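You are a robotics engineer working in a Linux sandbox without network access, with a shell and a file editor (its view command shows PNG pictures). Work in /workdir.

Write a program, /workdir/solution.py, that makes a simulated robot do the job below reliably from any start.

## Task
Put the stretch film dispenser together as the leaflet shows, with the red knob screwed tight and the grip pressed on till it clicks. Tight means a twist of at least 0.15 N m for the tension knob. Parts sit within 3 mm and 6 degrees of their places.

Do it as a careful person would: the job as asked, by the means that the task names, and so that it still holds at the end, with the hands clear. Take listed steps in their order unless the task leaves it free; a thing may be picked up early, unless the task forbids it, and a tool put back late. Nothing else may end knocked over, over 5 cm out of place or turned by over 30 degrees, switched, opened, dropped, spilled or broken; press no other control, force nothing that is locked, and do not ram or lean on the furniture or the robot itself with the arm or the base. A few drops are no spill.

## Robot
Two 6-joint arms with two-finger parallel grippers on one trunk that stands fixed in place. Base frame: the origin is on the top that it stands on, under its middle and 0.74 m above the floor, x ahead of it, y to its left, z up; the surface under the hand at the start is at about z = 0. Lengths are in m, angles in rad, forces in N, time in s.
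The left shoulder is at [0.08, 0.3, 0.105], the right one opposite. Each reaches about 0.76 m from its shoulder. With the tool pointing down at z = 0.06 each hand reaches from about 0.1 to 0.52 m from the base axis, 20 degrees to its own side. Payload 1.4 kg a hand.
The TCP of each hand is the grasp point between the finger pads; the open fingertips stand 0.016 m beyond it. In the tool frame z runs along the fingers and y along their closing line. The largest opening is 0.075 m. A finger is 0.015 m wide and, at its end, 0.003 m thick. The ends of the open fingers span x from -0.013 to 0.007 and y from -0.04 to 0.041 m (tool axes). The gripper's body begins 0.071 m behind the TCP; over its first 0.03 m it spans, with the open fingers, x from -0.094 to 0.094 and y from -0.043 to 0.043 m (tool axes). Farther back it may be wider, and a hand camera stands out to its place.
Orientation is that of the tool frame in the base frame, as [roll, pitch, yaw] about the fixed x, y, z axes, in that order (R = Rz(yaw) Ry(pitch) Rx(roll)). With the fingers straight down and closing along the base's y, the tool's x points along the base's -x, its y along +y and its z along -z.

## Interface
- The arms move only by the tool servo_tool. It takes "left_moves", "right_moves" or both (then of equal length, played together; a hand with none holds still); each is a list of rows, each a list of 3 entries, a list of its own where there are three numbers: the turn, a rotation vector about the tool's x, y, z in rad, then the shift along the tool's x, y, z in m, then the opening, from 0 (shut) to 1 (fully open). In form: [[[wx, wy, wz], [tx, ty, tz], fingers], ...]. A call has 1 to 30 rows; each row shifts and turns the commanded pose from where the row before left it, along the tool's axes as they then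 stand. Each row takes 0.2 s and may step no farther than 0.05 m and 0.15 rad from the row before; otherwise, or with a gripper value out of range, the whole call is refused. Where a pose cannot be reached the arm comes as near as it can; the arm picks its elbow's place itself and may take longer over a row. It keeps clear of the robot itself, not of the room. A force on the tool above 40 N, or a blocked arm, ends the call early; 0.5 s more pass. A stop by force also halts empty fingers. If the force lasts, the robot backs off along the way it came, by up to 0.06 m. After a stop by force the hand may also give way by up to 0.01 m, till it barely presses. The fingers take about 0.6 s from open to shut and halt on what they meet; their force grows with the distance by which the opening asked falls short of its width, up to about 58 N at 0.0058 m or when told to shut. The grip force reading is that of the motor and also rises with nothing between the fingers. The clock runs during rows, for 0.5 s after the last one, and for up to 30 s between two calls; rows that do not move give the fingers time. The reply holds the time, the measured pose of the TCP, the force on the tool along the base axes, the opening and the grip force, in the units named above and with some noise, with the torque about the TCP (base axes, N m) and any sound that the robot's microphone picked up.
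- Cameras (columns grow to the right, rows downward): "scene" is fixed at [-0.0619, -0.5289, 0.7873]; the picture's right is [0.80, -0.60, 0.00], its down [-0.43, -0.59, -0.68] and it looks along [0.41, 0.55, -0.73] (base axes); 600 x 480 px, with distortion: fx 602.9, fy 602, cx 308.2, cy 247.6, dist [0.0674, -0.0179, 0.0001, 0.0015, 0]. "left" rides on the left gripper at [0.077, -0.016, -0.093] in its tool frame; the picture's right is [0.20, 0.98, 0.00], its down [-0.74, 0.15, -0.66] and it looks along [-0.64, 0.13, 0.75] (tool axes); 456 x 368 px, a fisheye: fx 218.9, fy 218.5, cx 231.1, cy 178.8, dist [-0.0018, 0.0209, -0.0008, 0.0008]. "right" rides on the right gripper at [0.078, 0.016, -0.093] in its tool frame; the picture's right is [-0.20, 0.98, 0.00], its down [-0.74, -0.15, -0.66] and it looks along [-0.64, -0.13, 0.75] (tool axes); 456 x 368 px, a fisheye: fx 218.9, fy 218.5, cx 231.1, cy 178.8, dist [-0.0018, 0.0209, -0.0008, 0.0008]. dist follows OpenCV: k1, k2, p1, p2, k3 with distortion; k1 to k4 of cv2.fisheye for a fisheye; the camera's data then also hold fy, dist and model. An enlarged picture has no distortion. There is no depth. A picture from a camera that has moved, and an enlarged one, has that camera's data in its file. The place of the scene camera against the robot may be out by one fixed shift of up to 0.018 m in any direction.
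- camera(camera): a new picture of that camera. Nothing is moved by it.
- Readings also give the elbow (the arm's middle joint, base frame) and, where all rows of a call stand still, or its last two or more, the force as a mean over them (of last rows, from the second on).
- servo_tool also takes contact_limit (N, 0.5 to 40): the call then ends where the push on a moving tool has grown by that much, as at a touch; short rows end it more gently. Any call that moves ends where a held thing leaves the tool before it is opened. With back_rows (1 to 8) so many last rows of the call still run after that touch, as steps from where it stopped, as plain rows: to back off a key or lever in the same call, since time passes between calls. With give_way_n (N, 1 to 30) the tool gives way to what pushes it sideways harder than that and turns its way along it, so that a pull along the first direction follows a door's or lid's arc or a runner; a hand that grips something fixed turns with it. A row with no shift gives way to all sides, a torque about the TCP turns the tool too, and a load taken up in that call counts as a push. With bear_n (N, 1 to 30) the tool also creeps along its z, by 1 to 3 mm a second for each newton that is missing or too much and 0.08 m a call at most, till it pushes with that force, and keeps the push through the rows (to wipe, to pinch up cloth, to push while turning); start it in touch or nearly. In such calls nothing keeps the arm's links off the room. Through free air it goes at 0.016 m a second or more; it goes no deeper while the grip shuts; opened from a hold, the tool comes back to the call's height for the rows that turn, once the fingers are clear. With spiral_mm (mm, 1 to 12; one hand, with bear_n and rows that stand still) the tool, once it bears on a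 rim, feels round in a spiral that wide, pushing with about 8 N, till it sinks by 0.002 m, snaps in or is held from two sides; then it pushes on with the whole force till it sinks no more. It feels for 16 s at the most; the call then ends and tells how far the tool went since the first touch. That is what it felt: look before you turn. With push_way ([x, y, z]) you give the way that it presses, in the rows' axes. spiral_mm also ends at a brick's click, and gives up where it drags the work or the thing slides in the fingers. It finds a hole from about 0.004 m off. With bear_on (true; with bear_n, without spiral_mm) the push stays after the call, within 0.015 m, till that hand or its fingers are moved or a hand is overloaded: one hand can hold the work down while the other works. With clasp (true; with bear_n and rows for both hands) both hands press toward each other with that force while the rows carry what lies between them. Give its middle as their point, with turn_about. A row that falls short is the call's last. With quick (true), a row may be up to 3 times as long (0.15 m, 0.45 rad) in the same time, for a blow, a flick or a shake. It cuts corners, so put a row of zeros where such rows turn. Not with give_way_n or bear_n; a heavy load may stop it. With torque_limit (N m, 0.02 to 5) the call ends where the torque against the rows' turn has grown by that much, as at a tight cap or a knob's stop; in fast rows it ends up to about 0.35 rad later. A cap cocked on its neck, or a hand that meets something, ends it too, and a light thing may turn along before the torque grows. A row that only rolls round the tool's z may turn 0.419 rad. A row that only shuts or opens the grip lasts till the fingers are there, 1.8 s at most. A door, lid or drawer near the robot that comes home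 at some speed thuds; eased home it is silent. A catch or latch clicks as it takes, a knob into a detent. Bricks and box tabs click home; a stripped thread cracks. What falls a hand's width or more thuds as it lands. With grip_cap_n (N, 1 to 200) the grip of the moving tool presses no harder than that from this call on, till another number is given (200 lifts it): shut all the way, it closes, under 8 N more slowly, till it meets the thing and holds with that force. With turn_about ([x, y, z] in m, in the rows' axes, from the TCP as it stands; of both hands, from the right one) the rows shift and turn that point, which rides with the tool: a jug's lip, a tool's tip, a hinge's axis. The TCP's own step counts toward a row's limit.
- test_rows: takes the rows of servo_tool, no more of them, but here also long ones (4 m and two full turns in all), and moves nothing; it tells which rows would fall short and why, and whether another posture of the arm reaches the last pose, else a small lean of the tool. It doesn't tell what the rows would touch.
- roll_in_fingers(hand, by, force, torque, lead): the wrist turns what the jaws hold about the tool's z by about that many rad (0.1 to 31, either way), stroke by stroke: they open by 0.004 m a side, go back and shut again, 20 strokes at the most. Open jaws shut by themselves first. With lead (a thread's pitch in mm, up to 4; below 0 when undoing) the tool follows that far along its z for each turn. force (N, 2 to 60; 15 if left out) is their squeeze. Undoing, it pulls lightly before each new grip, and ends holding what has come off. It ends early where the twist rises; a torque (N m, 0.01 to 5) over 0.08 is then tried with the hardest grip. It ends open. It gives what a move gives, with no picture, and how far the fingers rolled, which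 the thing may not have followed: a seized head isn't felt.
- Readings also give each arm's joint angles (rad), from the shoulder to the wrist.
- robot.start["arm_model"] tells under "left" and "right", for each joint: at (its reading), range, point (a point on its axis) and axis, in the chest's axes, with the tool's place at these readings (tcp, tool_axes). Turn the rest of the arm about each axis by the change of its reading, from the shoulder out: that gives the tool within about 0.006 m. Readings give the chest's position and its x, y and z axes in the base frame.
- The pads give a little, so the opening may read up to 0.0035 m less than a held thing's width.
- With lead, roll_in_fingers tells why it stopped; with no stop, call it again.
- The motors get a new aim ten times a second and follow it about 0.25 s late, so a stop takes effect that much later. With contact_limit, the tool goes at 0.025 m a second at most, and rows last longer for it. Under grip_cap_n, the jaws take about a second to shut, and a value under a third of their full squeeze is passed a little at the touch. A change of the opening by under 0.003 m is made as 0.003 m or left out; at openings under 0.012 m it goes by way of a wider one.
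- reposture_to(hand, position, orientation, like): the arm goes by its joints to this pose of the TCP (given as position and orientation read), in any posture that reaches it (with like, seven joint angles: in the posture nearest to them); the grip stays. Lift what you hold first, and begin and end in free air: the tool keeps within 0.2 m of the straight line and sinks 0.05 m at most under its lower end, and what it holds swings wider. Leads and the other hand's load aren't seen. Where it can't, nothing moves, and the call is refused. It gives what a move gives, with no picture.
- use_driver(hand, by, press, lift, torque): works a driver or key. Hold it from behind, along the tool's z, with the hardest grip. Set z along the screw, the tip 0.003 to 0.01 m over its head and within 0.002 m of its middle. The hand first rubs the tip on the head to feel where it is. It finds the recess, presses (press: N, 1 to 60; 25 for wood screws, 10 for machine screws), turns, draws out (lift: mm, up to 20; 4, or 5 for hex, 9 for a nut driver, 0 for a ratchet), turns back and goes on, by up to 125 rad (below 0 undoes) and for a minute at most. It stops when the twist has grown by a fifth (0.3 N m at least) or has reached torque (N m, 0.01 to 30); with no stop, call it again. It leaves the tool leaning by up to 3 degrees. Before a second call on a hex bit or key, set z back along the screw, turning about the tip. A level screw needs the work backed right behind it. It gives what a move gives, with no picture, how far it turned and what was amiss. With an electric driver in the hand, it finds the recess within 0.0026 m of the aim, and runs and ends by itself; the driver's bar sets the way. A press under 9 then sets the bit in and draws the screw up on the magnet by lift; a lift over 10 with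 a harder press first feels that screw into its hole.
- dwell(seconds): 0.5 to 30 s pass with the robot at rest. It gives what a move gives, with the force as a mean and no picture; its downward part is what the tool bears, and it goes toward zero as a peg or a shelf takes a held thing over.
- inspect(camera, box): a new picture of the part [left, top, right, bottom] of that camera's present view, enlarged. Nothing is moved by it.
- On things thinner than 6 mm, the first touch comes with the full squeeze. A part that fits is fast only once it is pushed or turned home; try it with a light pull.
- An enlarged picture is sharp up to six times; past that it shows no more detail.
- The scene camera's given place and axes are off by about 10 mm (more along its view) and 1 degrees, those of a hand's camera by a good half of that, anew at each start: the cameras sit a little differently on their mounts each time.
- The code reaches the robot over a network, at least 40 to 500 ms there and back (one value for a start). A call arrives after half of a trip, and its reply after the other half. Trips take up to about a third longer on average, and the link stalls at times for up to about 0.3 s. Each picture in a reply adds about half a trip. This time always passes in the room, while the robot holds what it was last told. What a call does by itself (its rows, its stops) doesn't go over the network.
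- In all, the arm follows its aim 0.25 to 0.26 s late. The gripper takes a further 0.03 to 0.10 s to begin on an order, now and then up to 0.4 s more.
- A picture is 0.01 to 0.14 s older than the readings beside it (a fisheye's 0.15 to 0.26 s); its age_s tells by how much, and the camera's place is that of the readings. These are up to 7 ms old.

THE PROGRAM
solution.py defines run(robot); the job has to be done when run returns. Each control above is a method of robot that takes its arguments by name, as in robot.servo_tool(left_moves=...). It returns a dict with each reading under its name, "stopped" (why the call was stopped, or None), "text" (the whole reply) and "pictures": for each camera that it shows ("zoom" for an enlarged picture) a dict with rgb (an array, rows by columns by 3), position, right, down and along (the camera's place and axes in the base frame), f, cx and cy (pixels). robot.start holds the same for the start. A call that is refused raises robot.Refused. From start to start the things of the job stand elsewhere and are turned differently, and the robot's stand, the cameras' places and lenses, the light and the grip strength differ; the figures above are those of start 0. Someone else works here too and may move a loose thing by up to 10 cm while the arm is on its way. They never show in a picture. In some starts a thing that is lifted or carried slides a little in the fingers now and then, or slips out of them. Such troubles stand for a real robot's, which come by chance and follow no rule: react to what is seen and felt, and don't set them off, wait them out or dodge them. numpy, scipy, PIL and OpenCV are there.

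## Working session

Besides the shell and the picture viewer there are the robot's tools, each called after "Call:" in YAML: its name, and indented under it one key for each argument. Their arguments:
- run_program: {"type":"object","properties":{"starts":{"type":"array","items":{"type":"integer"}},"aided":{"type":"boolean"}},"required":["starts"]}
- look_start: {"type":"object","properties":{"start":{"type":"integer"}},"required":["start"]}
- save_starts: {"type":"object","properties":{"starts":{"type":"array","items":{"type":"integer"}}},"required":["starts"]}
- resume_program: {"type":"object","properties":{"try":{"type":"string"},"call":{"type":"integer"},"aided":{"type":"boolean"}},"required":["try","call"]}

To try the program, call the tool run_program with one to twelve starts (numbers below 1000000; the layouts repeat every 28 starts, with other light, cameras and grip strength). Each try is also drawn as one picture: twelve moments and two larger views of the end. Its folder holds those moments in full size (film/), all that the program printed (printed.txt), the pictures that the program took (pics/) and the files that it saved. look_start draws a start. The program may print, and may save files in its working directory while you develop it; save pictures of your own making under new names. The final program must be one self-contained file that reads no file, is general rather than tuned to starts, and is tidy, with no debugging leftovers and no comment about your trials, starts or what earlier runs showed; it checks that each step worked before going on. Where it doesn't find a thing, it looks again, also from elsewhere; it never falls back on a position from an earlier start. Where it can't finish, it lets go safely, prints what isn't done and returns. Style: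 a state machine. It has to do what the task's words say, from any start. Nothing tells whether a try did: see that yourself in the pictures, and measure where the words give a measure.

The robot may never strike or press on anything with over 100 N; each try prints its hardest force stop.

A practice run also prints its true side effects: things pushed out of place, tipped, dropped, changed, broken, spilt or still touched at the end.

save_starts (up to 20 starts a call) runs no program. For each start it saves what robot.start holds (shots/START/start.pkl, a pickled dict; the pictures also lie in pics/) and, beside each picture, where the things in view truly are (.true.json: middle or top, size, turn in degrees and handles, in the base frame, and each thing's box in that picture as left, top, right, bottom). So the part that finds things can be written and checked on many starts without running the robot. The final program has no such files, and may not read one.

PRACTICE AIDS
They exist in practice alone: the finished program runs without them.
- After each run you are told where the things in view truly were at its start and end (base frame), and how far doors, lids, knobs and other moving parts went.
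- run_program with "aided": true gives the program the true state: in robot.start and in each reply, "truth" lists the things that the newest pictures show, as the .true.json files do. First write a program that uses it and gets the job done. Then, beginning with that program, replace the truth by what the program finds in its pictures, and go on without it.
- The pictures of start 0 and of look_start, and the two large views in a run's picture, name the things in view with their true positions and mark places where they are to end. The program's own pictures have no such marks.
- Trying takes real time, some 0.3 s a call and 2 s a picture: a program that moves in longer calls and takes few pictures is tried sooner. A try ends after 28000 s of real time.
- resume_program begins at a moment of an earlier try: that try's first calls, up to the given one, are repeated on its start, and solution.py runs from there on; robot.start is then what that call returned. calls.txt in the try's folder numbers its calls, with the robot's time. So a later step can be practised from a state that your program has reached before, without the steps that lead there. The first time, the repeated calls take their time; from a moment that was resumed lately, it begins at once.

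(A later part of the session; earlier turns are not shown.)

```bash
cd /workdir && cat src/c_vision.py
```

```text
# ---------------------------------------------------------------- pictures

class View:
    """One picture with its lens. Points are in the camera's axes."""

    def __init__(self, data):
        self.rgb = data["rgb"]
        self.size = np.array(self.rgb.shape[1::-1])
        axes = np.array([data["right"], data["down"], data["along"]]).T
        self.given = pose(data["position"], Rotation.from_matrix(axes).as_matrix())
        self.f = np.array([data["f"], data.get("fy", data["f"])])
        self.centre = np.array([data["cx"], data["cy"]])
        self.dist = np.array(data.get("dist", np.zeros(5)), float)
        self.fisheye = data.get("model") == "fisheye"
        self.smooth = cv2.GaussianBlur(self.rgb.astype(np.float32), (0, 0), 0.8) + 12
        self.log = np.log(self.smooth)
        self.light = self.log.mean(axis=2)
        chroma = self.log @ CHROMA.T
        grey = (norm(chroma) < 0.2) & (self.light > 3.8) & (self.light < 5.4)
        self.chroma = chroma - (np.median(chroma[grey], axis=0) if grey.sum() > 100 else 0)

    def project(self, P):
        k = self.dist
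        if self.fisheye:
            r = norm(P[:, :2]) + 1e-12
            t = np.arctan2(r, P[:, 2])
            t = t * (1 + k[0] * t ** 2 + k[1] * t ** 4 + k[2] * t ** 6 + k[3] * t ** 8)
            return P[:, :2] * (t / r)[:, None] * self.f + self.centre
        x, y = (P[:, :2] / np.maximum(P[:, 2:], 0.003)).T
        r2 = np.minimum(x * x + y * y, 2.0)
        g = 1 + k[0] * r2 + k[1] * r2 ** 2 + k[4] * r2 ** 3
        return np.c_[x * g + 2 * k[2] * x * y + k[3] * (r2 + 2 * x * x),
                     y * g + k[2] * (r2 + 2 * y * y) + 2 * k[3] * x * y] * self.f + self.centre

    def rays(self, uv):
        K = np.array([[self.f[0], 0, self.centre[0]], [0, self.f[1], self.centre[1]], [0, 0, 1]])
        undo = cv2.fisheye.undistortPoints if self.fisheye else cv2.undistortPoints
        xy = undo(np.asarray(uv, float).reshape(-1, 1, 2), K, self.dist).reshape(-1, 2)
        return unit(np.c_[xy, np.ones(len(xy))])

    def shows(self, uv, margin=3):
        return ((uv > margin) & (uv < self.size - 1 - margin)).all(axis=1)

    def mask(self, bodies, grow=0):
        """The pixels that these convex bodies fill."""
        out = np.zeros(self.light.shape, np.uint8)
        for body in bodies:
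            if body[:, 2].max() > 0.01:
                uv = self.project(body)
                cv2.fillConvexPoly(out, np.round(np.clip(uv[hull(uv)], -2e4, 2e4) * 8).astype(np.int32), 1, shift=3)
        return cv2.dilate(out, np.ones((2 * grow + 1,) * 2, np.uint8)) > 0

    def strength(self, tone):
        """How strongly each pixel has this tone."""
        if tone == "dark":
            return np.where(norm(self.chroma) < 0.2, -self.light, -9)
        hue, spread = HUES[tone]
        off = wrap(np.arctan2(self.chroma[..., 1], self.chroma[..., 0]) - hue * DEG)
        return norm(self.chroma) * (np.abs(off) < spread * DEG)


def hull(uv):
    return cv2.convexHull(uv.astype(np.float32), returnPoints=False)[:, 0]


def within(polygon, points, margin):
    side = np.roll(polygon, -1, axis=0) - polygon
    out = unit(np.c_[side[:, 1], -side[:, 0]])
    return (points @ out.T - (out * polygon).sum(axis=1)).max(axis=1) < margin


def bodies_of(shape, T):
    return [apply(T, body) for _, body in shape]


def outline(view, shape, T, hidden):
    """Points along the visible outline of a shape: (tone, shape points, pixels, outward normals) a body.

    Bodies of one tone merge, later bodies cover earlier ones, and one without a tone only covers."""
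    placed = bodies_of(shape, T)
    flat = [view.project(P) for P in placed]
    hulls = [hull(uv) for uv in flat]
    found = []
    for k, ((tone, body), P, uv, a) in enumerate(zip(shape, placed, flat, hulls)):
        if tone is None or len(a) < 3:
            continue
        b = np.roll(a, -1)
        side = uv[b] - uv[a]
        ends = np.r_[0, np.cumsum(norm(side))]
        s = np.arange(2, ends[-1], max(4, ends[-1] / 3000))
        i = np.searchsorted(ends, s) - 1
        t = ((s - ends[i]) / (ends[i + 1] - ends[i]))[:, None]
        pixels = uv[a[i]] + side[i] * t
        t = t * P[a[i], 2:] / (t * P[a[i], 2:] + (1 - t) * P[b[i], 2:])
        points = body[a[i]] * (1 - t) + body[b[i]] * t
        keep = view.shows(pixels) & (apply(T, points)[:, 2] > 0.02)
        keep[keep] = ~hidden[tuple(pixels[keep].astype(int).T[::-1])]
        for j, (other, _) in enumerate(shape):
            if j != k and (j > k or other == tone) and keep.any() and len(hulls[j]) > 2:
                keep[keep] = ~within(flat[j][hulls[j]], pixels[keep], -0.3 if other == tone else 3)
        if keep.any():
            found.append((tone, points[keep], pixels[keep], unit(np.c_[side[i, 1], -side[i, 0]])[keep]))
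    return found


def find_edges(view, tone, pixels, normals, reach):
    """How far along each normal the edge of a thing of this tone lies, and how clear it is (0 to 1)."""
    s = np.arange(-reach - 4, reach + 4.1, 0.5)
    along = np.c_[-normals[:, 1], normals[:, 0]]
    grids = [((pixels + along * a)[:, None] + normals[:, None] * s[:, None]).astype(np.float32) for a in (-1.5, 0, 1.5)]
    colour = np.mean([cv2.remap(view.smooth, g[..., 0], g[..., 1], cv2.INTER_LINEAR, borderMode=cv2.BORDER_REPLICATE)
                      for g in grids], axis=0)
    drop = np.log(np.roll(colour, 2, axis=1) / np.roll(colour, -2, axis=1)) / 2
    if tone == "steel":
        score = 0.5 * norm(drop)
    elif tone in ("dark", "white"):
        score = drop.mean(axis=2) * (1 if tone == "white" else -1)
    else:
        score = drop @ (level(HUES[tone][0] * DEG)[:2] @ CHROMA)
    if tone == "green":
        score = np.maximum(score, 0.15 * norm(drop))
    peak = (score > np.roll(score, 1, axis=1)) & (score >= np.roll(score, -1, axis=1)) & (np.abs(s) <= reach)
    best = np.argmax(np.minimum(score, 0.04 + 0.25 * score) * peak * np.exp(-0.8 * (s / reach) ** 2), axis=1)
    rows = np.arange(len(pixels))
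    clear = np.clip((score[rows, best] - 0.008) / 0.022, 0, 1) * peak[rows, best]
    near = np.clip(best[:, None] + np.arange(-5, 6), 0, len(s) - 1)
    patch = colour[rows[:, None], near]
    slope = np.maximum((np.diff(patch, axis=1) * unit(patch[:, -1] - patch[:, 0])[:, None]).sum(axis=2), 0) ** 2
    return s[best] + slope @ np.arange(-2.25, 2.3, 0.5) / (slope.sum(axis=1) + 1e-9), clear


class Fit:
    """A shape's pose T in the camera's axes, found by laying its outline on the edges in the views.

    leeway holds how far it may be from `expected` along and about its own axes; cover holds bodies in front of it.
    support is the share of the visible outline that lies on edges."""

    def __init__(self, views, shape, expected, leeway, cover=(), start=None, reach=0.02):
        self.T = expected if start is None else start
        self.support, self.shares, self.points = 0.0, {}, 0
        hidden = [view.mask(cover, 2 + int(0.006 * view.f[0])) for view in views]
        x = untwist(inv(expected) @ self.T)
        for share in (1, 0.7, 0.5, 0.3, 0.2, 0.1, 0, 0):
            rows = []
            for view, mask in zip(views, hidden):
                span = int(max(3, reach * share * view.f[0]))
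                for tone, points, pixels, normals in outline(view, shape, self.T, mask):
                    off, clear = find_edges(view, tone, pixels, normals, span)
                    flat = [view.project(apply(expected @ twist(x + d), points)) for d in np.r_[np.eye(6), np.zeros((1, 6))] * 1e-6]
                    slopes = np.array([((uv - flat[6]) * normals).sum(axis=1) for uv in flat[:6]]).T * 1e6
                    rows.append((slopes, off, clear, np.full(len(off), max(0.9, span / 4)), np.full(len(off), tone)))
            if sum(len(row[1]) for row in rows) < 12:
                return
            J, off, clear, width, tones = (np.concatenate(column) for column in zip(*rows))
            step, stiff = np.zeros(6), np.diag(1 / np.square(leeway))
            for slack in (3, 2, 1.5, 1, 1, 1):
                weight = clear / (1 + ((off - J @ step) / (width * slack)) ** 2) ** 2 / 4
                self.information = J.T @ (J * weight[:, None]) + stiff
                step = np.linalg.solve(self.information, J.T @ (weight * off) - stiff @ x)
            x = x + step
            self.T = expected @ twist(x)
        on_edge = (np.abs(off - J @ step) < 1.5) & (clear > 0.3)
        self.support, self.points = on_edge.mean(), int(on_edge.sum())
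        self.shares = {tone: on_edge[tones == tone].mean() for tone in set(tones)}


def slide_onto(view, shape, tone, T, cover, reach):
    """Turn a pose about the camera, by up to reach, to where the shape's bodies of this tone best cover it."""
    inner = view.mask(bodies_of([part for part in shape if part[0] == tone], T))
    if not inner.any():
        return T
    value, hidden = view.strength(tone), view.mask(cover)
    if tone == "dark":
        value = np.clip((value - np.percentile(value[~hidden], 40) - 0.3) * 5, -1, 1)
    else:
        value = np.clip((value - 0.22) * 8, -1, 1)
    value[hidden] = 0
    rim = cv2.dilate(inner.astype(np.uint8), np.ones((17, 17), np.uint8)) > 0
    r = int(reach * view.f[0]) + 1
    match = cv2.matchTemplate(np.pad(value.astype(np.float32), r), (2.0 * inner - rim).astype(np.float32), cv2.TM_CCORR)
    shift = np.array(np.unravel_index(match.argmax(), match.shape))[::-1] - r
    middle = np.argwhere(inner).mean(axis=0)[::-1]
    return pose(R=swing(*view.rays([middle, middle + shift]))) @ T


def patches(view, tone, hidden):
    """Connected patches of a tone, cut at several strengths, as masks."""
    value = view.strength(tone)
    cuts = np.arange(-4.9, -3.2, 0.13) if tone == "dark" else (0.14, 0.22, 0.32, 0.48)
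    for cut in cuts:
        mask = cv2.morphologyEx(((value > cut) & ~hidden).astype(np.uint8), cv2.MORPH_OPEN, np.ones((2, 2), np.uint8))
        for contour in cv2.findContours(mask, cv2.RETR_EXTERNAL, cv2.CHAIN_APPROX_NONE)[0]:
            if 25 < cv2.contourArea(contour) < 0.6 * mask.size:
                yield cv2.drawContours(np.zeros_like(mask), [contour], -1, 1, -1) > 0
```

```bash
cd /workdir && cat src/d_arm.py src/e_room.py
```

```text
# ---------------------------------------------------------------- the arms

class Setback(Exception):
    """A step did not work."""


class Chain:
    """An arm's kinematics. Its fourth reading is the third joint; the third reading never moves."""

    JOINTS = [0, 1, 3, 4, 5, 6]

    def __init__(self, start, side):
        model, chest = start["arm_model"][side], np.array(start["chest position"])
        self.at = np.array(model["at"])[self.JOINTS]
        self.range = np.array(model["range"])[self.JOINTS]
        self.points = np.array(model["point"])[self.JOINTS] + chest
        self.axes = unit(np.array(model["axis"])[self.JOINTS])
        self.tool = pose(model["tcp"] + chest, Rotation.from_matrix(np.array(model["tool_axes"]).T).as_matrix())
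        self.wrist = self.points[5] + self.axes[5] * ((self.points[4] - self.points[5]) @ self.axes[5])
        self.wrist_in_tool = apply(inv(self.tool), self.wrist)
        # The arm sways when its elbow is almost straight, so that is counted as out of range.
        self.range[2, 0] = self.at[2] - angle_about(self.axes[1], *np.diff(self.points[1:4], axis=0)) + 0.33

    def forward(self, q):
        T = np.eye(4)
        for point, axis, angle in zip(self.points, self.axes, q - self.at):
            T = T @ turn_about(point, rot(axis * angle))
        return T @ self.tool

    def inverse(self, T):
        P, A, across = self.points, self.axes, self.axes[1]
        wrist = apply(T, self.wrist_in_tool)
        swivel = angle_about(A[0], self.wrist - P[0], wrist - P[0])
        back = rot(-A[0] * swivel)
        wrist, turn = P[0] + back @ (wrist - P[0]), back @ T[:3, :3] @ self.tool[:3, :3].T
        pitch = angle_about(across, A[5], turn @ A[5])
        span = wrist - rot(across * pitch) @ (self.wrist - P[3]) - P[1]
        upper, fore = P[2] - P[1], P[3] - P[2]
        a, b, c = norm([upper, fore, span])
        if not abs(a - b) < c < a + b:
            return None
        elbow = np.arccos((c * c - a * a - b * b) / (2 * a * b)) - angle_about(across, upper, fore)
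        shoulder = angle_about(across, upper + rot(across * elbow) @ fore, span)
        turn = rot(-across * pitch) @ turn
        sideways = angle_about(A[4], A[5], turn @ A[5])
        roll = angle_about(A[5], across, rot(-A[4] * sideways) @ turn @ across)
        middle = self.range.mean(axis=1)
        return middle + wrap(self.at + [swivel, shoulder, elbow, pitch - shoulder - elbow, sideways, roll] - middle)


def straight(start, goal, step=0.02, turn=0.08):
    w, d = rotvec(inv(start) @ goal), goal[:3, 3] - start[:3, 3]
    n = int(max(norm(d) / step, norm(w) / turn)) + 1
    return [pose(start[:3, 3] + d * t, start[:3, :3] @ rot(w * t)) for t in np.arange(1, n + 1) / n]


def raised(T, by):
    return pose(Z * by) @ T


class Arm:
    """One arm with its camera. Poses are true ones: the joints' offsets are allowed for."""

    def __init__(self, robot, readings, side):
        self.robot, self.readings, self.side = robot, readings, side
        self.chain = Chain(robot.start, side)
        self.base = self.chain.points[0]
        self.outward = np.sign(self.base[1])
        self.offsets = np.zeros(6)
        self.lens = View(robot.start["pictures"][side])
        self.given_mount = self.mount = inv(self.read_pose) @ self.lens.given
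        self.opening = FULL_OPENING
        self.load = self.held = self.span = None
        self.aim = np.eye(4)
        self.sounds = []

    def read(self, name):
        return np.array(self.readings[f"{self.side}_{name}"])

    @property
    def read_pose(self):
        return pose(self.read("position"), Rotation.from_euler("xyz", self.read("orientation")).as_matrix())

    @property
    def width(self):
        return float(self.read("grip_width"))

    @property
    def tool(self):
        return self.chain.forward(self.chain.inverse(self.read_pose) + self.offsets)

    @property
    def load_shape(self):
        """The held part's shape; the rubber grip is flattened between the fingers."""
        across, squash = self.held[1, :3], 0.07 * (self.load is GRIP)
        return moved(self.load.shape, pose(R=np.eye(3) - squash * np.outer(across, across)))

    def joints(self, T):
        q = self.chain.inverse(T)
        return None if q is None else q - self.offsets

    def slack(self, T):
        """How far the joints stay from their ends at this pose."""
        q = self.joints(T)
        return -1.0 if q is None else min((q - self.chain.range[:, 0]).min(), (self.chain.range[:, 1] - q).min())

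    def bearing(self, point):
        return heading(point - self.base)

    def arc(self, start, goal):
        """The poses along an even move of the joints."""
        a, b = self.chain.inverse(start), self.chain.inverse(goal)
        n = int(np.abs(b - a) @ [16, 14, 12, 10, 8, 8] * 0.6) + 1
        while True:
            path = [start] + [self.chain.forward(a + (b - a) * t) for t in np.arange(1, n + 1) / n]
            steps = np.array([untwist(inv(p) @ q) for p, q in zip(path, path[1:])])
            excess = max(norm(steps[:, :3]).max() / 0.032, norm(steps[:, 3:]).max() / 0.13)
            if excess <= 1:
                return path[1:]
            n = int(n * excess) + 1

    def play(self, rows, **limits):
        """Run rows; tells whether they all ran."""
        for first in range(0, len(rows), 30):
            batch = rows[first:first + 30]
            reply = self.robot.servo_tool(**{self.side + "_moves": batch}, **limits)
            self.readings.update(reply)
            self.sounds.append(str(reply.get("heard")))
            for turn, shift, _ in batch:
                self.aim = self.aim @ pose(shift, rot(turn))
            if self.load and self.width < self.span - 0.012:
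                kind, self.load = self.load, None
                raise Setback(f"the {kind.name} is not in the hand")
            if reply["stopped"] or "out of reach" in reply["text"]:
                return False
        return True

    def row(self, step=np.eye(4)):
        return [list(rotvec(step)), list(step[:3, 3]), 0.0 if self.load else self.opening / FULL_OPENING]

    def follow(self, path, rest=0, **limits):
        """Take the tool through these poses, and rest for some rows."""
        joints = [self.joints(T) for T in path]
        if any(q is None for q in joints):
            raise Setback("a pose is out of reach")
        poses = [self.read_pose]
        for q in joints:
            poses += straight(poses[-1], self.chain.forward(q), 0.045, 0.145)
        return self.play([self.row(inv(a) @ b) for a, b in zip(poses, poses[1:])] + [self.row()] * rest, **limits)

    def line(self, goal, step=0.02, rest=0, **limits):
        return self.follow(straight(self.tool, goal, step), rest, **limits)

    def retrace(self, aim, rise):
        """Take back the rows since the arm had this aim, and so its push, and rise a little more."""
        aims = [self.aim] + straight(self.aim, aim @ pose(self.tool[2, :3] * rise), 0.01)
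        self.play([self.row(inv(a) @ b) for a, b in zip(aims, aims[1:])] + [self.row()])

    def wiggle(self, radius):
        """Go once round a small level circle and back to its middle."""
        ring = [np.zeros(3)] + [radius * level(a) for a in np.arange(9) * np.pi / 4] + [np.zeros(3)]
        self.play([self.row(pose((b - a) @ self.tool[:3, :3])) for a, b in zip(ring, ring[1:])])

    def come_down(self, goal):
        """Lower the fingertips to a pose, nudging them against the arm's friction; backs off if they meet something."""
        aim = self.aim
        self.line(raised(goal, 0.003), 0.008)
        for _ in range(3):
            if 0.0008 < norm(apply(self.tool, TIP) - apply(goal, TIP)) < 0.012:
                self.line(goal, rest=1)
        if apply(self.tool, TIP)[2] > apply(goal, TIP)[2] + 0.006:
            self.retrace(aim, 0.005)
            raise Setback(f"something is in the way of the {self.side} fingers")

    def open(self, opening):
        self.load, self.opening = None, opening
        self.play([self.row()] * 2)

    def shut(self, kind, span):
        """Grip a part where it is this wide."""
        self.load, self.span = kind, span
        self.play([self.row()] * 3, grip_cap_n=kind.squeeze)

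    def pause(self):
        self.readings.update(self.robot.dwell(seconds=0.5))

    def look(self, points=None, margin=0.0):
        """A picture, enlarged round these points if any are given; None if they are out of view."""
        if points is None:
            data = self.robot.camera(camera=self.side)["pictures"][self.side]
        else:
            near = apply(inv(self.tool @ self.mount), points)
            uv, grow = self.lens.project(near), 4 + margin * self.lens.f[0] / norm(near.mean(axis=0))
            low, high = np.maximum(uv.min(axis=0) - grow, 0), np.minimum(uv.max(axis=0) + grow, self.lens.size)
            if (high - low).min() < 16:
                return None
            data = self.robot.inspect(camera=self.side, box=[int(v) for v in np.r_[low, high]])["pictures"]["zoom"]
        view = View(data)
        view.joints = self.chain.inverse(self.read_pose)
        view.tool = self.chain.forward(view.joints + self.offsets)
        view.camera = view.tool @ self.mount
        view.fingers = bodies_of(finger_shape(self.width), inv(self.mount))
        return view


# ---------------------------------------------------------------- room to move

def distance(points, solid):
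    """From points to an upright rounded block (x, half length, half width, rounding, bottom, top)."""
    x, length, width, rounding, low, high = solid
    side = np.hypot(np.maximum(np.abs(points[:, 0] - x) - length, 0), np.maximum(np.abs(points[:, 1]) - width, 0)) - rounding
    up = np.maximum(low - points[:, 2], points[:, 2] - high)
    return (np.hypot(np.maximum(side, 0), np.maximum(up, 0)) + np.minimum(np.maximum(side, up), 0)).min()


class Room:
    """Where the things are, and the ways for a hand between them."""

    def __init__(self):
        self.loose = {}
        self.fitted = []
        self.frame = None
        self.floor = BOARD + SPINDLE_TOP

    def things(self):
        """Each known thing with its pose."""
        known = dict(self.loose)
        if self.frame is not None:
            known.update({kind: self.frame @ seat_of(kind) for kind in self.fitted})
            known[FRAME] = self.frame
        return known

    def gap(self, points, skip=()):
        """The least distance from points to the things, and to the tub and the leaflet behind the board."""
        gaps = [1.0]
        for kind, T in self.things().items():
            if kind not in skip:
                local = apply(inv(T), points)
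                gaps += [distance(local, solid) for solid in kind.solids]
        if self.frame is not None:
            ahead, aside, z = self.frame[0, 3] + 0.177 - points[:, 0], points[:, 1] - self.frame[1, 3], points[:, 2]
            gaps += [np.max([ahead + 0.005, aside + 0.29, z - 0.08], axis=0).min(),
                     np.max([0.94 * (ahead + 0.36 * z), -0.26 - aside, z - 0.27], axis=0).min()]
        return min(gaps)

    def margins(self, arm, T, opening, skip=(), flying=False, load=None):
        """How far the hand keeps from its joints' ends, its own foot, the board and the things at a pose.

        Only while flying do the fingers and the load have to keep off the board."""
        body = apply(T, HAND_POINTS)
        points = apply(T, np.vstack([HAND_POINTS, finger_points(round(opening, 3))] + ([] if load is None else [load])))
        own_base = distance(points - arm.base * [1, 1, 0], (0, 0, 0, 0.07, 0, 0.16))
        gaps = [self.gap(points, skip)]
        if self.frame is not None:
            rods = apply(inv(T) @ self.frame, ROD_POINTS[:, :3])
            gaps += [(norm(rods - np.clip(rods, *block)) - ROD_POINTS[:, 3]).min() for block in HAND_BLOCKS]
        return np.array([arm.slack(T) - 0.07, own_base, (points if flying else body)[:, 2].min() - self.floor, min(gaps)])

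    def flying_margins(self, arm, T):
        if arm.load is None:
            return self.margins(arm, T, arm.opening, flying=True)
        return self.margins(arm, T, arm.span, flying=True, load=apply(arm.held, arm.load.corners[::6]))

    def clearance(self, arm, T, opening, skip=()):
        """How clear the hand is at a pose; below zero if it collides or is out of reach."""
        return self.margins(arm, T, opening, skip).min() if arm.slack(T) > 0 else -1.0

    def flight(self, arm, T):
        """The same for a hand that is on its way, with what it holds."""
        return self.flying_margins(arm, T).min()

    def route(self, arm, goal):
        """The freest way to a pose, over the things where that is needed, and by how much it is less free than wished."""
        start, best = arm.tool, (None, 1.0)
        for height, squared in [(h, False) for h in np.r_[0, np.arange(0.08, 0.33, 0.04)]] + [(h, True) for h in (0.16, 0.2, 0.24, 0.28)]:
            up = self.aloft(arm, start, height) if not squared else self.aloft(arm, self.squared(arm, start), height)
            over = self.aloft(arm, self.squared(arm, goal) if squared else goal, height)
            if up is None or over is None:
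                continue
            join = arm.arc if squared else lambda a, b: [] if a is b else straight(a, b, 0.025)
            path = join(start, up) + arm.arc(up, over) + join(over, goal)
            gaps = np.array([self.flying_margins(arm, T) for T in [start] + path])
            places = np.array([T[:3, 3] for T in [start] + path])[:, None]
            wished = np.minimum(gaps[0] + 0.2 * norm(places - places[0]), gaps[-1] + 0.2 * norm(places - places[-1]))
            lack = (np.minimum(wished - 0.003, 0.025) - gaps).max()
            if lack < best[1] and (lack <= 0 or (gaps >= np.minimum(gaps[0], 0.001)).all()):
                best = (path, lack)
            if lack <= 0:
                break
        return best

    def travel(self, arm, goal):
        path, _ = self.route(arm, goal)
        if path is None:
            raise Setback(f"there is no free way for the {arm.side} arm")
        if not arm.follow(path, rest=1):
            raise Setback(f"the {arm.side} arm was stopped on its way")

    @staticmethod
    def squared(arm, T):
        """The pose turned to face away from the arm's foot."""
        return turn_about(T[:3, 3], rot(Z * (arm.bearing(T[:3, 3]) - facing(T)))) @ T

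    @staticmethod
    def aloft(arm, T, height):
        """The pose at this height at least, leaning as far as the arm needs."""
        if T[2, 3] >= height:
            return T if arm.slack(T) > -0.5 else None
        across = np.cross(level(arm.bearing(T[:3, 3])), Z)
        for lean in np.r_[0:50:5, -5:-35:-5] * DEG:
            higher = pose([T[0, 3], T[1, 3], height], rot(across * lean) @ T[:3, :3])
            if arm.slack(higher) > 0.12:
                return higher
        return None

    def vantages(self, arm, target, distances, tilts, sights, clear):
        """Free poses from which the camera sees a point; each sight is in degrees off the tool's z, toward the fingertips and aside."""
        found = []
        for far, tilt, (ahead, aside), turn in product(distances, tilts, sights, range(-60, 61, 15)):
            R = tool_axes(arm.bearing(target) + turn * DEG, tilt * DEG)
            T = pose(target - R @ (far * rot(-Y * ahead * DEG) @ rot(X * aside * DEG) @ Z + arm.mount[:3, 3]), R)
            if arm.slack(T) > 0.15 and self.flight(arm, T) > clear:
                found.append(T)
        return found
```

```bash
cd /workdir && cat src/f_sight.py
```

```text
# ---------------------------------------------------------------- finding things

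ROUGHLY = np.array([0.03, 0.03, 0.03, 0.08, 0.08, 0.2])


def on_level(view, pixels, z):
    """Where the rays through pixels meet a level plane."""
    rays = view.rays(pixels) @ view.camera[:3, :3].T
    return view.camera[:3, 3] + rays * ((z - view.camera[2, 3]) / np.minimum(rays[:, 2:], -0.02))


def sightings(view, kind, cover, thorough=False):
    """Likely places of a thing in a wide picture, best first; each is a list of poses that it may have there."""
    hidden, to_camera, found = view.mask(cover, 2), inv(view.camera), []
    for patch in patches(view, kind.tone, hidden):
        pixels = np.argwhere(patch)[:, ::-1]
        for rest in map(kind.resting, kind.rests if thorough else kind.rests[:1]):
            height = apply(rest, kind.middle)[2]
            ground = on_level(view, pixels[::1 + len(pixels) // 300], height)
            middle = np.median(ground, axis=0)
            if not (0.0 < middle[0] < 0.58 and abs(middle[1]) < 0.7):
                continue
            along = heading(np.linalg.eigh(np.cov(ground[:, :2].T))[1][:, 1])
            turns = (0, -0.3, 0.3, np.pi / 2) if kind is FRAME or lies(rest) else (0,)
            for turn in turns:
                T = pose(middle * [1, 1, 0], rot(Z * (along + turn))) @ rest
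                drawn = view.mask(bodies_of(kind.shape, to_camera @ T)) & ~hidden
                overlap = (drawn & patch).sum() / (drawn | patch).sum()
                if overlap > 0.4:
                    found.append((overlap, T))
    places = []
    for overlap, T in sorted(found, key=lambda pair: -pair[0]):
        place = next((p for p in places if norm((apply(T, kind.middle) - apply(p[0], kind.middle))[:2]) < 0.03), None)
        if place is None:
            places.append([T])
        elif all(abs(T[2, 2] - U[2, 2]) > 0.5 for U in place):
            place.append(T)
    return places[:4]


def stands_out(view, tone, bodies, cover, faintly):
    """Whether the picture has this tone where the bodies are, clearly or else faintly."""
    free = ~view.mask(cover, 3)
    inner = view.mask(bodies)
    rim = view.mask(bodies, 10) & ~inner & free
    if (inner & free).sum() < 200 or rim.sum() < 50:
        return False
    if tone == "dark":
        return np.percentile(view.light[rim], 65) - np.median(view.light[inner & free]) > (0.1 if faintly else 0.25)
    return (view.strength(tone)[inner & free] > 0.15).mean() > (0.2 if faintly else 0.45)


def match(view, shape, T, axes, leeway, cover, reach=0.025, slide=None):
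    """Fit a shape that is expected at T; leeway is in `axes`. Gives the fit, with its pose as .pose."""
    local, expected = moved(shape, inv(axes) @ T), inv(view.camera) @ axes
    start = expected
    if slide:
        slid = slide_onto(view, local, shape[0][0], expected, cover, slide)[:3, 3]
        up = expected[:3, 2]
        start = pose(slid * (expected[:3, 3] @ up) / (slid @ up), expected[:3, :3])
    fit = Fit([view], local, expected, leeway, cover, start, reach)
    fit.pose = view.camera @ fit.T @ inv(axes) @ T
    return fit


def lay_plate(view, T, cover):
    """The pose near T in which the frame's plate reaches, to all sides, as far as the blue patch there does."""
    to_camera, ways = inv(view.camera) @ T, np.array([level(angle)[:2] for angle in np.arange(0, 360, 7.5) * DEG]).T
    expected = view.mask([apply(to_camera, FRAME.corners)], 20)
    patch = max(patches(view, "blue", view.mask(cover)), key=lambda patch: (patch & expected).sum(), default=expected)
    pixels = np.argwhere(patch)[:, ::-1]
    ends, reaches = pixels[(pixels @ ways).argmax(axis=0)], (pixels @ ways).max(axis=0)
    free = view.shows(ends) & ~view.mask(cover, 3)[ends[:, 1], ends[:, 0]]

    def misfits(x):
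        beyond = (view.project(apply(to_camera @ twist(x), FRAME.corners)) @ ways).max(axis=0) - reaches
        return np.r_[np.where(free, beyond, np.minimum(beyond, 0)) / 4, x / ROUGHLY]

    return T @ twist(least_squares(misfits, np.zeros(6), loss="soft_l1", x_scale=ROUGHLY).x)


def match_resting(view, kind, poses, cover, thorough):
    """Fit a loose part that rests near one of these poses; None if it is not there.

    A thorough search also tries every other way in which it may have come to rest there."""
    def trials(poses, lean, doubt):
        for T, slide in product(poses, (0.2, None)):
            fit = match(view, kind.shape, T, pose(apply(T, kind.middle)), [0.03, 0.03, 0.005, lean, lean, 0.3], cover, 0.04, slide)
            lowest, askew = apply(fit.pose, kind.corners)[:, 2].min(), np.abs(kind.rests - lean_of(fit.pose)).min()
            merit = fit.support - doubt - 0.06 * (not kind.ready(fit.pose)) - 0.3 * max(0, askew - 0.12)
            merit -= ((lowest - np.clip(lowest, 0, BOARD)) / 0.03) ** 2
            bodies = bodies_of(kind.shape, inv(view.camera) @ fit.pose)
            if merit > 0.58 and fit.points > 40 and stands_out(view, kind.tone, bodies, cover, merit > 0.73):
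                yield merit, fit

    def turned(T, angles):
        return [turn_about(apply(T, kind.middle), rot(Z * angle * DEG)) @ T for angle in angles]

    turns = (0, 180) if kind is GRIP else (0, -20, 20) if kind is KNOB else (0,)
    found = list(trials([U for T in poses for U in turned(kind.settled(T), turns)], 0.015, 0))
    if thorough and all(merit < 0.75 for merit, _ in found):
        rests = [pose(apply(poses[0], kind.middle) * [1, 1, 0]) @ kind.resting(lean) for lean in kind.rests]
        every = [U for T in rests for U in turned(T, range(0, 360, 30) if lies(T) else turns)]
        found += trials(poses + every, 0.1, 0.04)
    return max(found, key=lambda pair: pair[0], default=(0, None))[1]


def fit_fingers(arm):
    """Find how the camera truly sits against the fingers; tells whether that worked."""
    shape, tips = finger_shape(arm.width), box([0.004, -0.009], [-0.045, 0.045], [0.016, -0.01])
    view = arm.look(apply(arm.tool, tips), 0.008)
    local, expected, fits = moved(shape, pose(-TIP)), inv(arm.given_mount) @ pose(TIP), []
    for depth in (0, -0.007, 0.007, -0.014, 0.014):
        start = raised(expected, depth)
        start = pose(slide_onto(view, local, "dark", start, [], 0.12)[:3, 3], expected[:3, :3])
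        fits.append(Fit([view], local, expected, [0.008] * 3 + [0.008] * 3, start=start, reach=0.03))
    best = max(fits, key=lambda fit: fit.support)
    if best.support > 0.7:
        arm.mount = arm.finger_mount = pose(TIP) @ inv(best.T)
    return best.support > 0.7


def calibrate(arms, sights, frame):
    """Set the joints' offsets so that all sights of the frame agree; gives its pose."""
    def unpack(x):
        mounts = [turn_about(TIP, rot(x[9 + 9 * k:12 + 9 * k])) @ arm.finger_mount for k, arm in enumerate(arms)]
        return pose([x[0], x[1], BOARD], rot(Z * x[2])), [x[3 + 9 * k:9 + 9 * k] for k in range(len(arms))], mounts

    def misfits(x):
        T, offsets, mounts = unpack(x)
        return np.array([untwist(inv(T) @ arms[k].chain.forward(joints + offsets[k]) @ mounts[k] @ seen)
                         for k, joints, seen in sights]) / ([0.0015] * 3 + [0.006] * 3)

    spread = np.r_[[10] * 3, ([0.04] * 6 + [0.008] * 3) * len(arms)]
    x = np.r_[frame[:2, 3], heading(frame[:3, 0]), np.zeros(9 * len(arms))]
    x = least_squares(lambda x: np.r_[misfits(x).ravel(), x / spread], x, loss="soft_l1", f_scale=2, x_scale=0.01).x
    frame, offsets, mounts = unpack(x)
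    for arm, offset, mount in zip(arms, offsets, mounts):
        arm.offsets, arm.mount = offset, mount
    return frame
```

```bash
cd /workdir && sed -n 1,400p src/g_job.py
```

```text
# ---------------------------------------------------------------- the job

MOST_STEPS, MOST_SETBACKS = 300, 20
TIGHT = 0.48
FAR = 0.58
TIGHT_ROOMS = (0.0, -0.003, -0.006)

# A way to grip a part: its pose on the board, its pose in the hand, its width there and the opening of the fingers.
Grasp = namedtuple("Grasp", "kind arm place held span opening")


class Job:
    """A state machine: each state does one step, checks it and gives the next state."""

    def __init__(self, robot):
        self.robot, readings = robot, dict(robot.start)
        self.left, self.right = self.arms = [Arm(robot, readings, side) for side in ("left", "right")]
        self.room = Room()
        self.sights = []
        self.frame = self.kind = self.arm = self.spin = self.knob = None
        self.tight = False
        self.troubles, self.setbacks, self.picks = (Setback, robot.Refused), 0, 0

    def run(self):
        state = self.rise
        for _ in range(MOST_STEPS):
            try:
                state = state()
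            except self.troubles as trouble:
                print("Setback:", trouble)
                self.setbacks += 1
                state = self.recover if self.setbacks <= MOST_SETBACKS else None
            if state is None:
                break
        self.finish()

    # ---- looking

    def cover(self, arm, view, kind=None, T=None):
        """What may hide a thing at T, or else all that is known, as bodies in the camera's axes."""
        def in_front(points, by):
            eye = view.camera[:2, 3]
            return T is None or norm(points[..., :2] - eye).min() < norm(apply(T, kind.middle)[:2] - eye) - by

        bodies = [body for other, U in self.room.loose.items() if other is not kind
                  for body in bodies_of(other.shape, U) if in_front(body, 0.02)]
        if self.room.frame is not None and kind is not FRAME:
            standing = frame_shape(self.room.fitted)[2:]
            bodies += [body for body in bodies_of(standing, self.room.frame) if in_front(body.mean(axis=0), 0.01)]
        for holder in self.arms:
            if holder.load not in (None, kind):
                bodies += bodies_of(holder.load.shape, holder.tool @ holder.held)
        return view.fingers + [apply(inv(view.camera), b) for b in bodies]

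    def see_frame(self, arm, T, rough=False, behind=()):
        """Fit the frame, which stands near T, maybe behind some bodies; None if it is not seen well."""
        shape = frame_shape(self.room.fitted)
        view = arm.look(np.vstack(bodies_of(shape, T))[::5], 0.035 if rough else 0.008)
        if view is None:
            return None
        cover = self.cover(arm, view, FRAME, T) + [apply(inv(view.camera), body) for body in behind]
        if rough:
            starts = [lay_plate(view, U, cover) for U in (T, T @ pose(R=rot(Z * np.pi)))]
            fits = [match(view, shape, U, U, ROUGHLY, cover, reach) for U in starts for reach in (0.04, 0.09)]
        else:
            fits = [match(view, shape, T, T, [0.005] * 3 + [0.012, 0.012, 0.02], cover, reach) for reach in (0.02, 0.05, 0.09)]
        best = max(fits, key=lambda fit: fit.support)
        best.sight = (self.arms.index(arm), view.joints, inv(view.camera) @ best.pose)
        good, many = best.support > 0.7, best.points > 80
        return best if (good and many if rough else good and best.points > 45 or many and best.support > 0.6) else None

    def see_rod(self, arm):
        """Fit the bare part of the held part's rod alone; None if it is not seen well."""
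        kind, T = arm.load, self.room.frame
        shape = [(tone, body) for tone, body in frame_shape(self.room.fitted) if tone == "steel" and body[0, 0] * kind.rod_x > 0]
        view = arm.look(np.vstack(bodies_of(shape, T)), 0.012) if shape else None
        if view is None:
            return None
        tip, cover = T @ seat_of(kind, kind.rod_top), self.cover(arm, view, FRAME, T)
        across = unit(np.cross(tip[:3, 3] - view.camera[:3, 3], Z))
        shifts = [pose(across * shift) for shift in np.arange(-9, 9.1, 1.5) * MM]
        best = max((match(view, shape, S @ T, S @ tip, [0.003] * 3 + [0.01, 0.01, 0.001], cover, 0.015) for S in shifts),
                   key=lambda fit: fit.support)
        return best if best.support > 0.68 and best.points > 30 else None

    def see_loose(self, arm, kind, poses):
        """Measure a part that rests near one of these poses and note where it is; tells whether it was there, and not on its rod."""
        view = arm.look(apply(poses[0], kind.corners), 0.015)
        fit = view and match_resting(view, kind, poses, self.cover(arm, view, kind, poses[0]), self.setbacks > 0)
        if not fit or norm(apply(inv(self.room.frame @ seat_of(kind)) @ fit.pose, kind.middle)[:2]) < 0.015:
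            return False
        self.room.loose[kind] = fit.pose
        return True

    def see_neighbours(self, arm, kind):
        """Measure anew the loose parts that are near this one."""
        loose = self.room.loose
        for other in [other for other in loose if other is not kind]:
            if norm(apply(loose[other], other.middle) - apply(loose[kind], kind.middle)) < 0.15:
                self.see_loose(arm, other, [loose[other]])

    def see_load(self, arm):
        """Measure how the part sits in the fingers, in which it may have slid and swung; tells whether it was seen."""
        kind, T, tip, across = arm.load, arm.tool @ arm.held, apply(arm.tool, TIP), arm.tool[:3, 1]
        slid = [raised(turn_about(tip, rot(across * swung * DEG)) @ T, -down * MM) for down in (0, 8, 16, 24, 32) for swung in (0, -14, 14)]
        best = None
        for guesses in ([T], slid):
            view = arm.look(np.vstack([apply(U, kind.corners) for U in guesses]), 0.008)
            if view is None or abs(arm.width - arm.span) > 0.008:
                return False
            for U, reach in product(guesses, (0.025, 0.08)):
                fit = match(view, arm.load_shape, U, view.tool @ pose(TIP), [0.008, 0.002, 0.008, 0.015, 0.12, 0.015], view.fingers, reach)
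                if best is None or fit.support > best.support + 0.05 * (U is not T):
                    best = fit
            if best.support > 0.75:
                break
        seen = best.support > max(0.35, 0.62 - 0.04 * self.picks)
        if seen:
            arm.held = inv(arm.tool) @ best.pose
        return seen

    def see_from_side(self, arm, T):
        """The pose in the frame of the part that an arm holds near T, as the other arm's camera sees it."""
        kind, watcher = arm.load, self.other(arm)
        frame = self.see_frame(watcher, self.room.frame)
        view = frame and watcher.look(apply(frame.pose @ T, kind.corners), 0.012)
        if not view:
            return None
        expected = frame.pose @ T
        cover = view.fingers + bodies_of(finger_shape(arm.width), inv(view.camera) @ expected @ inv(arm.held))
        fit = max((match(view, arm.load_shape, expected, expected, [0.003] * 3 + [0.05, 0.05, 0.02], cover, reach)
                   for reach in (0.015, 0.04)), key=lambda fit: fit.support)
        return inv(frame.pose) @ fit.pose if fit.support > 0.6 and fit.points > 30 else None

    def see_fitted(self, arm, kind, doubtful=False):
        """Tells whether a part has come down its rod, and notes it then; if that is doubtful, it has to show clearly."""
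        frame = self.see_frame(arm, self.room.frame, behind=bodies_of(kind.shape, self.room.frame @ seat_of(kind)))
        seat = (frame.pose if frame else self.room.frame) @ seat_of(kind)
        view = arm.look(apply(seat, kind.corners), 0.02)
        if view is None:
            return False
        cover, sideways = self.cover(arm, view, kind, seat), 0.0007 if frame else 0.004
        shape = [("steel", body) for _, body in (kind.shape[-1:] if kind is ORANGE_PLUG else kind.shape)]
        fit = max((match(view, shape, raised(seat, up), raised(seat, up), [sideways, sideways, 0.003, 0.01, 0.01, 0.01], cover, 0.012)
                   for up in np.arange(-0.003, 0.021, 0.003)), key=lambda fit: fit.support)
        up = (inv(seat) @ fit.pose)[2, 3]
        seated = fit.support > 0.55 + 0.15 * doubtful and fit.points > 40 and -0.003 < up < (0.02 if kind in (KNOB, GRIP) else 0.003)
        if not seated or (doubtful and not stands_out(view, kind.tone, bodies_of(shape, inv(view.camera) @ fit.pose), cover, True)):
            return False
        self.room.fitted.append(kind)
        if kind is KNOB:
            self.knob = levelled(fit.pose, KNOB.middle)
        return True

    def see_knob(self, arm):
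        """Measure where the knob is on the spindle and how its lobes stand; tells whether it was seen."""
        view = arm.look(apply(self.knob, KNOB.corners), 0.008)
        shape = [("steel", body) for _, body in KNOB.shape]
        guesses = [self.knob @ pose(R=rot(Z * turn * DEG)) for turn in (0, -20, 20)]
        fit = view and max((match(view, shape, T, T, [0.002, 0.002, 0.003, 0.015, 0.015, 0.15], view.fingers, reach)
                            for T in guesses for reach in (0.015, 0.035)), key=lambda fit: fit.support)
        if fit and fit.support > 0.55:
            self.knob = levelled(fit.pose, KNOB.middle)
        return bool(fit and fit.support > 0.55)

    def scan(self, arm, kinds):
        """Look for parts in a wide picture from where the hand is."""
        view = arm.look()
        for kind in kinds:
            self.room.loose.pop(kind, None)
        for kind in kinds:
            any(self.see_loose(arm, kind, poses) for poses in sightings(view, kind, self.cover(arm, view), self.setbacks > 0))

    def lookouts(self, attempt):
        """Take the hands in turn to places that overlook the board; each attempt has other places."""
        reach, yaws = ((0.26, (10, -35)), (0.32, (-55, -12, 30)), (0.22, (45, -5, -50)))[attempt % 3]
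        for arm in self.arms:
            for yaw in np.array(yaws) * DEG * arm.outward:
                place = pose(arm.base * [1, 1, 0] + reach * level(yaw), tool_axes(yaw, 15 * DEG))
                self.use(arm)
                self.room.travel(arm, self.room.aloft(arm, place, 0.235))
                yield arm

    # ---- moving

    def park(self, arm, yaw=25, reach=0.24, lean=28):
        yaw = arm.outward * yaw * DEG
        home = self.room.aloft(arm, pose(arm.base * [1, 1, 0] + reach * level(yaw), tool_axes(yaw, lean * DEG)), 0.26)
        if norm(arm.tool[:3, 3] - home[:3, 3]) > 0.03:
            self.room.travel(arm, home)

    def use(self, arm):
        """Take the other arm out of this one's way."""
        other = self.other(arm)
        if other.tool[1, 3] * other.outward < 0.3:
            self.park(other)
        self.arm = arm

    def other(self, arm):
        return self.left if arm is self.right else self.right

    def watch(self, arm, target):
        """Bring the other arm's camera to where it sees a point from the side of this arm's own camera."""
        watcher = self.other(arm)
        hand = apply(arm.tool, np.vstack([HAND_POINTS, finger_points(FULL_OPENING)]))
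        own = unit(target - (arm.tool @ arm.mount)[:3, 3])
        watcher.opening = FULL_OPENING
        for choice in (((0.26, 0.31), (32, 42), [(28, 0)]), ((0.21, 0.26), (22, 32, 42, 55), product((28, 14), (0, -18, 18)))):
            best = (0, None)
            for T in self.room.vantages(watcher, target, *choice, 0.025):
                sight = target - (T @ watcher.mount)[:3, 3]
                apart = norm(apply(T, np.vstack([HAND_POINTS, TIP]))[:, None] - hand).min()
                merit = min(abs(np.cross(own, unit(sight))[2]), 0.75) - norm(sight) + min(watcher.slack(T), 0.4) / 4
                if apart > 0.06 and merit > best[0]:
                    best = (merit, T)
            if best[1] is not None:
                return self.room.travel(watcher, best[1])

    def sight_in(self, arm, mouth):
        """Measure the held part against its rod at this height; tells whether the rod was seen.

        Each camera is trusted across its line of sight."""
        arm.pause()
        self.check_load(arm)
        fit = self.see_frame(arm, self.room.frame) or self.see_rod(arm)
        if fit:
            self.room.frame = levelled(fit.pose, seat_of(arm.load, mouth)[:3, 3])
        to_frame = inv(self.room.frame)
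        own = to_frame @ arm.tool @ arm.held
        side = self.see_from_side(arm, own)
        if side is not None:
            lines = [unit(own[:3, 3] - (to_frame @ a.tool @ a.mount)[:3, 3]) for a in (arm, self.other(arm))]
            along = [np.outer(line, line) for line in lines]
            shift = [np.eye(3) - 0.97 * along[0] if fit else 0.03 * np.eye(3), np.eye(3) - 0.97 * along[1]]
            turn = [A + 0.1 * np.eye(3) for A in along]
            move = np.linalg.solve(sum(shift), shift[1] @ (side[:3, 3] - own[:3, 3]))
            lean = np.linalg.solve(sum(turn), turn[1] @ rotvec(swing(own[:3, 2], side[:3, 2])))
            arm.held = inv(to_frame @ arm.tool) @ pose(own[:3, 3] + move, rot(lean) @ own[:3, :3])
        return bool(fit) or side is not None

    def check_load(self, arm):
        if not self.see_load(arm):
            raise Setback(f"the {arm.load.name} does not sit well in the hand")

    def on_rod(self, height, aside=(0, 0, 0)):
        """The tool's pose that has the held part on its rod, with its foot at this height."""
        return self.room.frame @ pose(aside) @ seat_of(self.kind, height) @ self.spin @ inv(self.arm.held)

    def foot(self):
        """Where the held part's foot is in the frame, counted from the foot of its rod."""
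        return (inv(self.room.frame @ seat_of(self.kind, 0)) @ self.arm.tool @ self.arm.held)[:3, 3]

    def enter(self, mouth, depth):
        """Ease the held part this far over the tip at this height; where it catches, lift it and aim anew."""
        arm = self.arm
        for attempt in range(7):
            sure = mouth < self.kind.rod_top
            for _ in range(3):
                arm.line(self.on_rod(mouth + 0.015), 0.007, rest=1)
                sure |= self.sight_in(arm, mouth)
                off = inv(self.on_rod(self.foot()[2]) @ arm.held) @ arm.tool @ arm.held
                if sure and norm(off[:3, 3]) < 0.004 and norm(off[:2, 2]) < 3 * DEG:
                    break
            if not sure:
                raise Setback(f"the rod for the {self.kind.name} is not seen")
            aim, aside = arm.aim, 0.0013 * level(attempt * 2.4) * (attempt > 1)
            for height in mouth + np.linspace(0.011, -depth, 2 + int((0.011 + depth) / 0.004)):
                arm.line(self.on_rod(height, aside), 0.003)
                for radius in (0.003, 0.005):
                    if self.foot()[2] > height + 0.004 > mouth - 0.02 and height < mouth - 0.006:
                        arm.wiggle(radius)
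                if self.foot()[2] > height + 0.008:
                    break
            if self.foot()[2] < mouth - depth / 2:
                return
            arm.retrace(aim, 0.005)
        raise Setback(f"the {self.kind.name} does not go onto its rod")

    def lower(self, end):
        """Lower the held part along its rod, which may guide it a little aside; tells whether it got to this height."""
        arm, start = self.arm, self.foot()[2]
        for height in np.linspace(start, end, 2 + int((start - end) / 0.015))[1:]:
            aim = arm.aim
            arm.line(self.on_rod(height, np.clip(self.foot(), -0.0008, 0.0008) * [1, 1, 0]), 0.005)
            if self.foot()[2] > height + 0.009:
                arm.wiggle(0.004)
            if self.foot()[2] > height + 0.009:
                arm.retrace(aim, 0)
                return False
        return True

    def hover(self, kind, grasp, T, above):
        """The grasp, raised till the fingertips are this far above the part."""
        return raised(grasp, apply(T, kind.corners)[:, 2].max() + above - apply(grasp, TIP)[2])

    def overlook(self, arm, kind, grasp, T):
        """The pose over a grasp from which the part is looked at first."""
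        return self.room.aloft(arm, grasp, self.hover(kind, grasp, T, 0.05)[2, 3])

    @staticmethod
    def standing_grips(kind, T, bearing):
        """The tool's poses on a part that stands at T, each with the part's pose as it is then counted, and its awkwardness."""
        for spin in np.arange(0, 360, 60 if kind is KNOB else 12) * DEG:
            spun = T @ pose(R=rot(Z * spin))
            turn = abs(wrap(heading(spun[:3, 0]) - bearing)) / DEG
            for tilt in np.r_[kind.tilt + np.array([0, -4, 6, 12]) * DEG, np.array([2, 12, 44]) * DEG] if turn < 105 else []:
                R = tool_axes(0, tilt)
                tip = kind.tip + 0.006 * max(0, tilt - kind.tilt)
                yield spun @ pose(Z * tip - R @ TIP, R), spun, turn / 25 + abs(tilt - kind.tilt) / DEG / 5

    @staticmethod
    def lying_grips(kind, T):
        """The same for a part that lies or is upside down; the farther the hand can then right it, the better."""
        for U in [T] + [T @ turn_about(kind.middle, rot(X * np.pi))] * kind.reversible:
            waist, ground = apply(U, Z * kind.waist), apply(U, kind.corners)[:, 2].min()
            first, step = (heading(U[:3, 2]), 180) if lies(U) else (heading(U[:3, 0]), 60 if kind is KNOB else 20)
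            for yaw, tilt in product(first + np.arange(0, 360, step) * DEG, np.array([0, -10, 10, -20, 20, -30, 32, 44]) * DEG):
                R, lowest = tool_axes(yaw, tilt), ground + 0.004 + 0.005 * abs(tilt)
                tip = waist + R[:, 2] * np.clip((waist[2] - lowest) / np.cos(tilt), 0.004, 0.0105)
                grasp = raised(pose(tip - R @ TIP, R), max(0, lowest - tip[2]))
                yield grasp, U, abs(tilt) / DEG / 10 + (kind is not GRIP) * lean_left(inv(grasp) @ U) / DEG / 2

    def grasps(self, arm, kind, T, least=0.003):
        """Ways to grip a part that rests at T with at least this much room, best first; after failed picks their order varies."""
        room, found, chance = self.room, [], np.random.default_rng(self.picks)
        span = kind.width if kind.ready(T) else 2 * kind.radius - 0.003 * (kind is KNOB)
        for grasp, U, awkward in self.standing_grips(kind, T, arm.bearing(T[:3, 3])) if lean_of(T) <= 0.5 else self.lying_grips(kind, T):
            poses = [grasp, raised(grasp, 0.035), self.hover(kind, grasp, T, 0.008)]
            for opening, merit in ((kind.opening, 0), (span + 0.009, -8)):
                clear = min(room.clearance(arm, V, opening, [kind]) for V in poses)
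                over = self.overlook(arm, kind, grasp, T) if clear > least else None
                if over is not None and room.clearance(arm, over, opening, [kind]) > 0.008:
                    merit += min(clear, 0.016) / MM - awkward + chance.normal() * np.clip(self.picks - 2, 0, 4)
                    found.append((merit, Grasp(kind, arm, U, inv(grasp) @ U, span, opening)))
                    break
        return [grasp for _, grasp in sorted(found, key=lambda pair: -pair[0])]

    def placings(self, arm, kind, held, poses, skip=(), spare=1.0):
        """The free spins about the vertical for these poses of a held part, best first; spare scales the room asked for."""
        found = []
        for spin in np.arange(0, 360, 8) * DEG:
            tools = [turn_about(T[:3, 3], rot(Z * spin)) @ T @ inv(held) for T in poses]
            slack = min(arm.slack(T) for T in tools)
            if slack > 0.075 + 0.025 * spare:
                turn = abs(wrap(facing(tools[0]) - arm.bearing(tools[0][:3, 3]))) / DEG
                clear = min(self.room.clearance(arm, T, kind.opening, skip) for T in tools)
                if clear > 0.003 * spare:
                    found.append((min(clear, 0.025) * 1000 - turn / 10 + min(slack, 0.25) * 20, spin))
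        return [pose(R=rot(Z * spin)) for _, spin in sorted(found, reverse=True)]

    def plan_fitting(self, arm, kind, held, spare=0.3):
        """The spin with which a part so held can go over its rod; None if there is none."""
        heights = (kind.rod_top + 0.03, max(kind.seat, kind.rod_top - 0.05))
        poses = [self.room.frame @ seat_of(kind, height) for height in heights]
        return next(iter(self.placings(arm, kind, held, poses, self.room.fitted, spare)), None)

    def fitter(self, kind):
        return self.right if kind is GRIP else self.left

    def fitting_grasps(self, kind, T):
        """The grasps of a part that rests at T with which it can be fitted."""
        arm = self.fitter(kind)
        handy = kind.ready(T) and norm((apply(T, kind.middle) - arm.base)[:2]) < FAR
        return (grasp for spare, grasp in product((1.8, 1), self.grasps(arm, kind, T)[:20] if handy else [])
                if self.plan_fitting(arm, kind, grasp.held, spare) is not None)

    def any_grasps(self, kind, *rooms):
        """The grasps of a loose part by either hand; the right one goes first unless the part is far from it."""
        T = self.room.loose[kind]
        arms = sorted(self.arms, key=lambda arm: norm(T[:3, 3] - arm.base) + 0.17 * (arm is self.left))
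        return (grasp for least in rooms for arm in arms for grasp in self.grasps(arm, kind, T, least)[:10])

    def choices(self):
        """What may be picked now, best first. Parts that the roll would box in, or that are in the way, are moved aside."""
        kind, loose = self.kind, self.room.loose
        spindle = apply(self.room.frame, X * SPINDLE_X)
        for other in PARTS[PARTS.index(ROLL) + 1:] if kind is ROLL else []:
            if norm((apply(loose[other], other.middle) - spindle)[:2]) < 0.1:
                yield from self.any_grasps(other, 0.003, *TIGHT_ROOMS)
        yield from self.fitting_grasps(kind, loose[kind])
        yield from self.any_grasps(kind, 0.003)
        for other in sorted(set(loose) - {kind}, key=lambda other: norm(loose[other][:3, 3] - loose[kind][:3, 3])):
            if norm(loose[other][:3, 3] - loose[kind][:3, 3]) < 0.17:
                yield from self.any_grasps(other, 0.003)
        yield from self.any_grasps(kind, *TIGHT_ROOMS)

    def plan_pick(self):
        """The best grasp to which there is a free way."""
        for most_lack in (0.006, 0.02):
            for grasp in self.choices():
                kind, arm, T, held, _, arm.opening = grasp
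                if self.room.route(arm, self.overlook(arm, kind, T @ inv(held), T))[1] < most_lack:
                    return grasp
        raise Setback(f"the {self.kind.name} cannot be gripped where it is")

    @staticmethod
    def settings(arm, kind):
        """The ways to set the held part down at the origin, the most upright first; each with the pose that it then drops into."""
        if kind is GRIP:
            rest = kind.resting(kind.rests[0])
```

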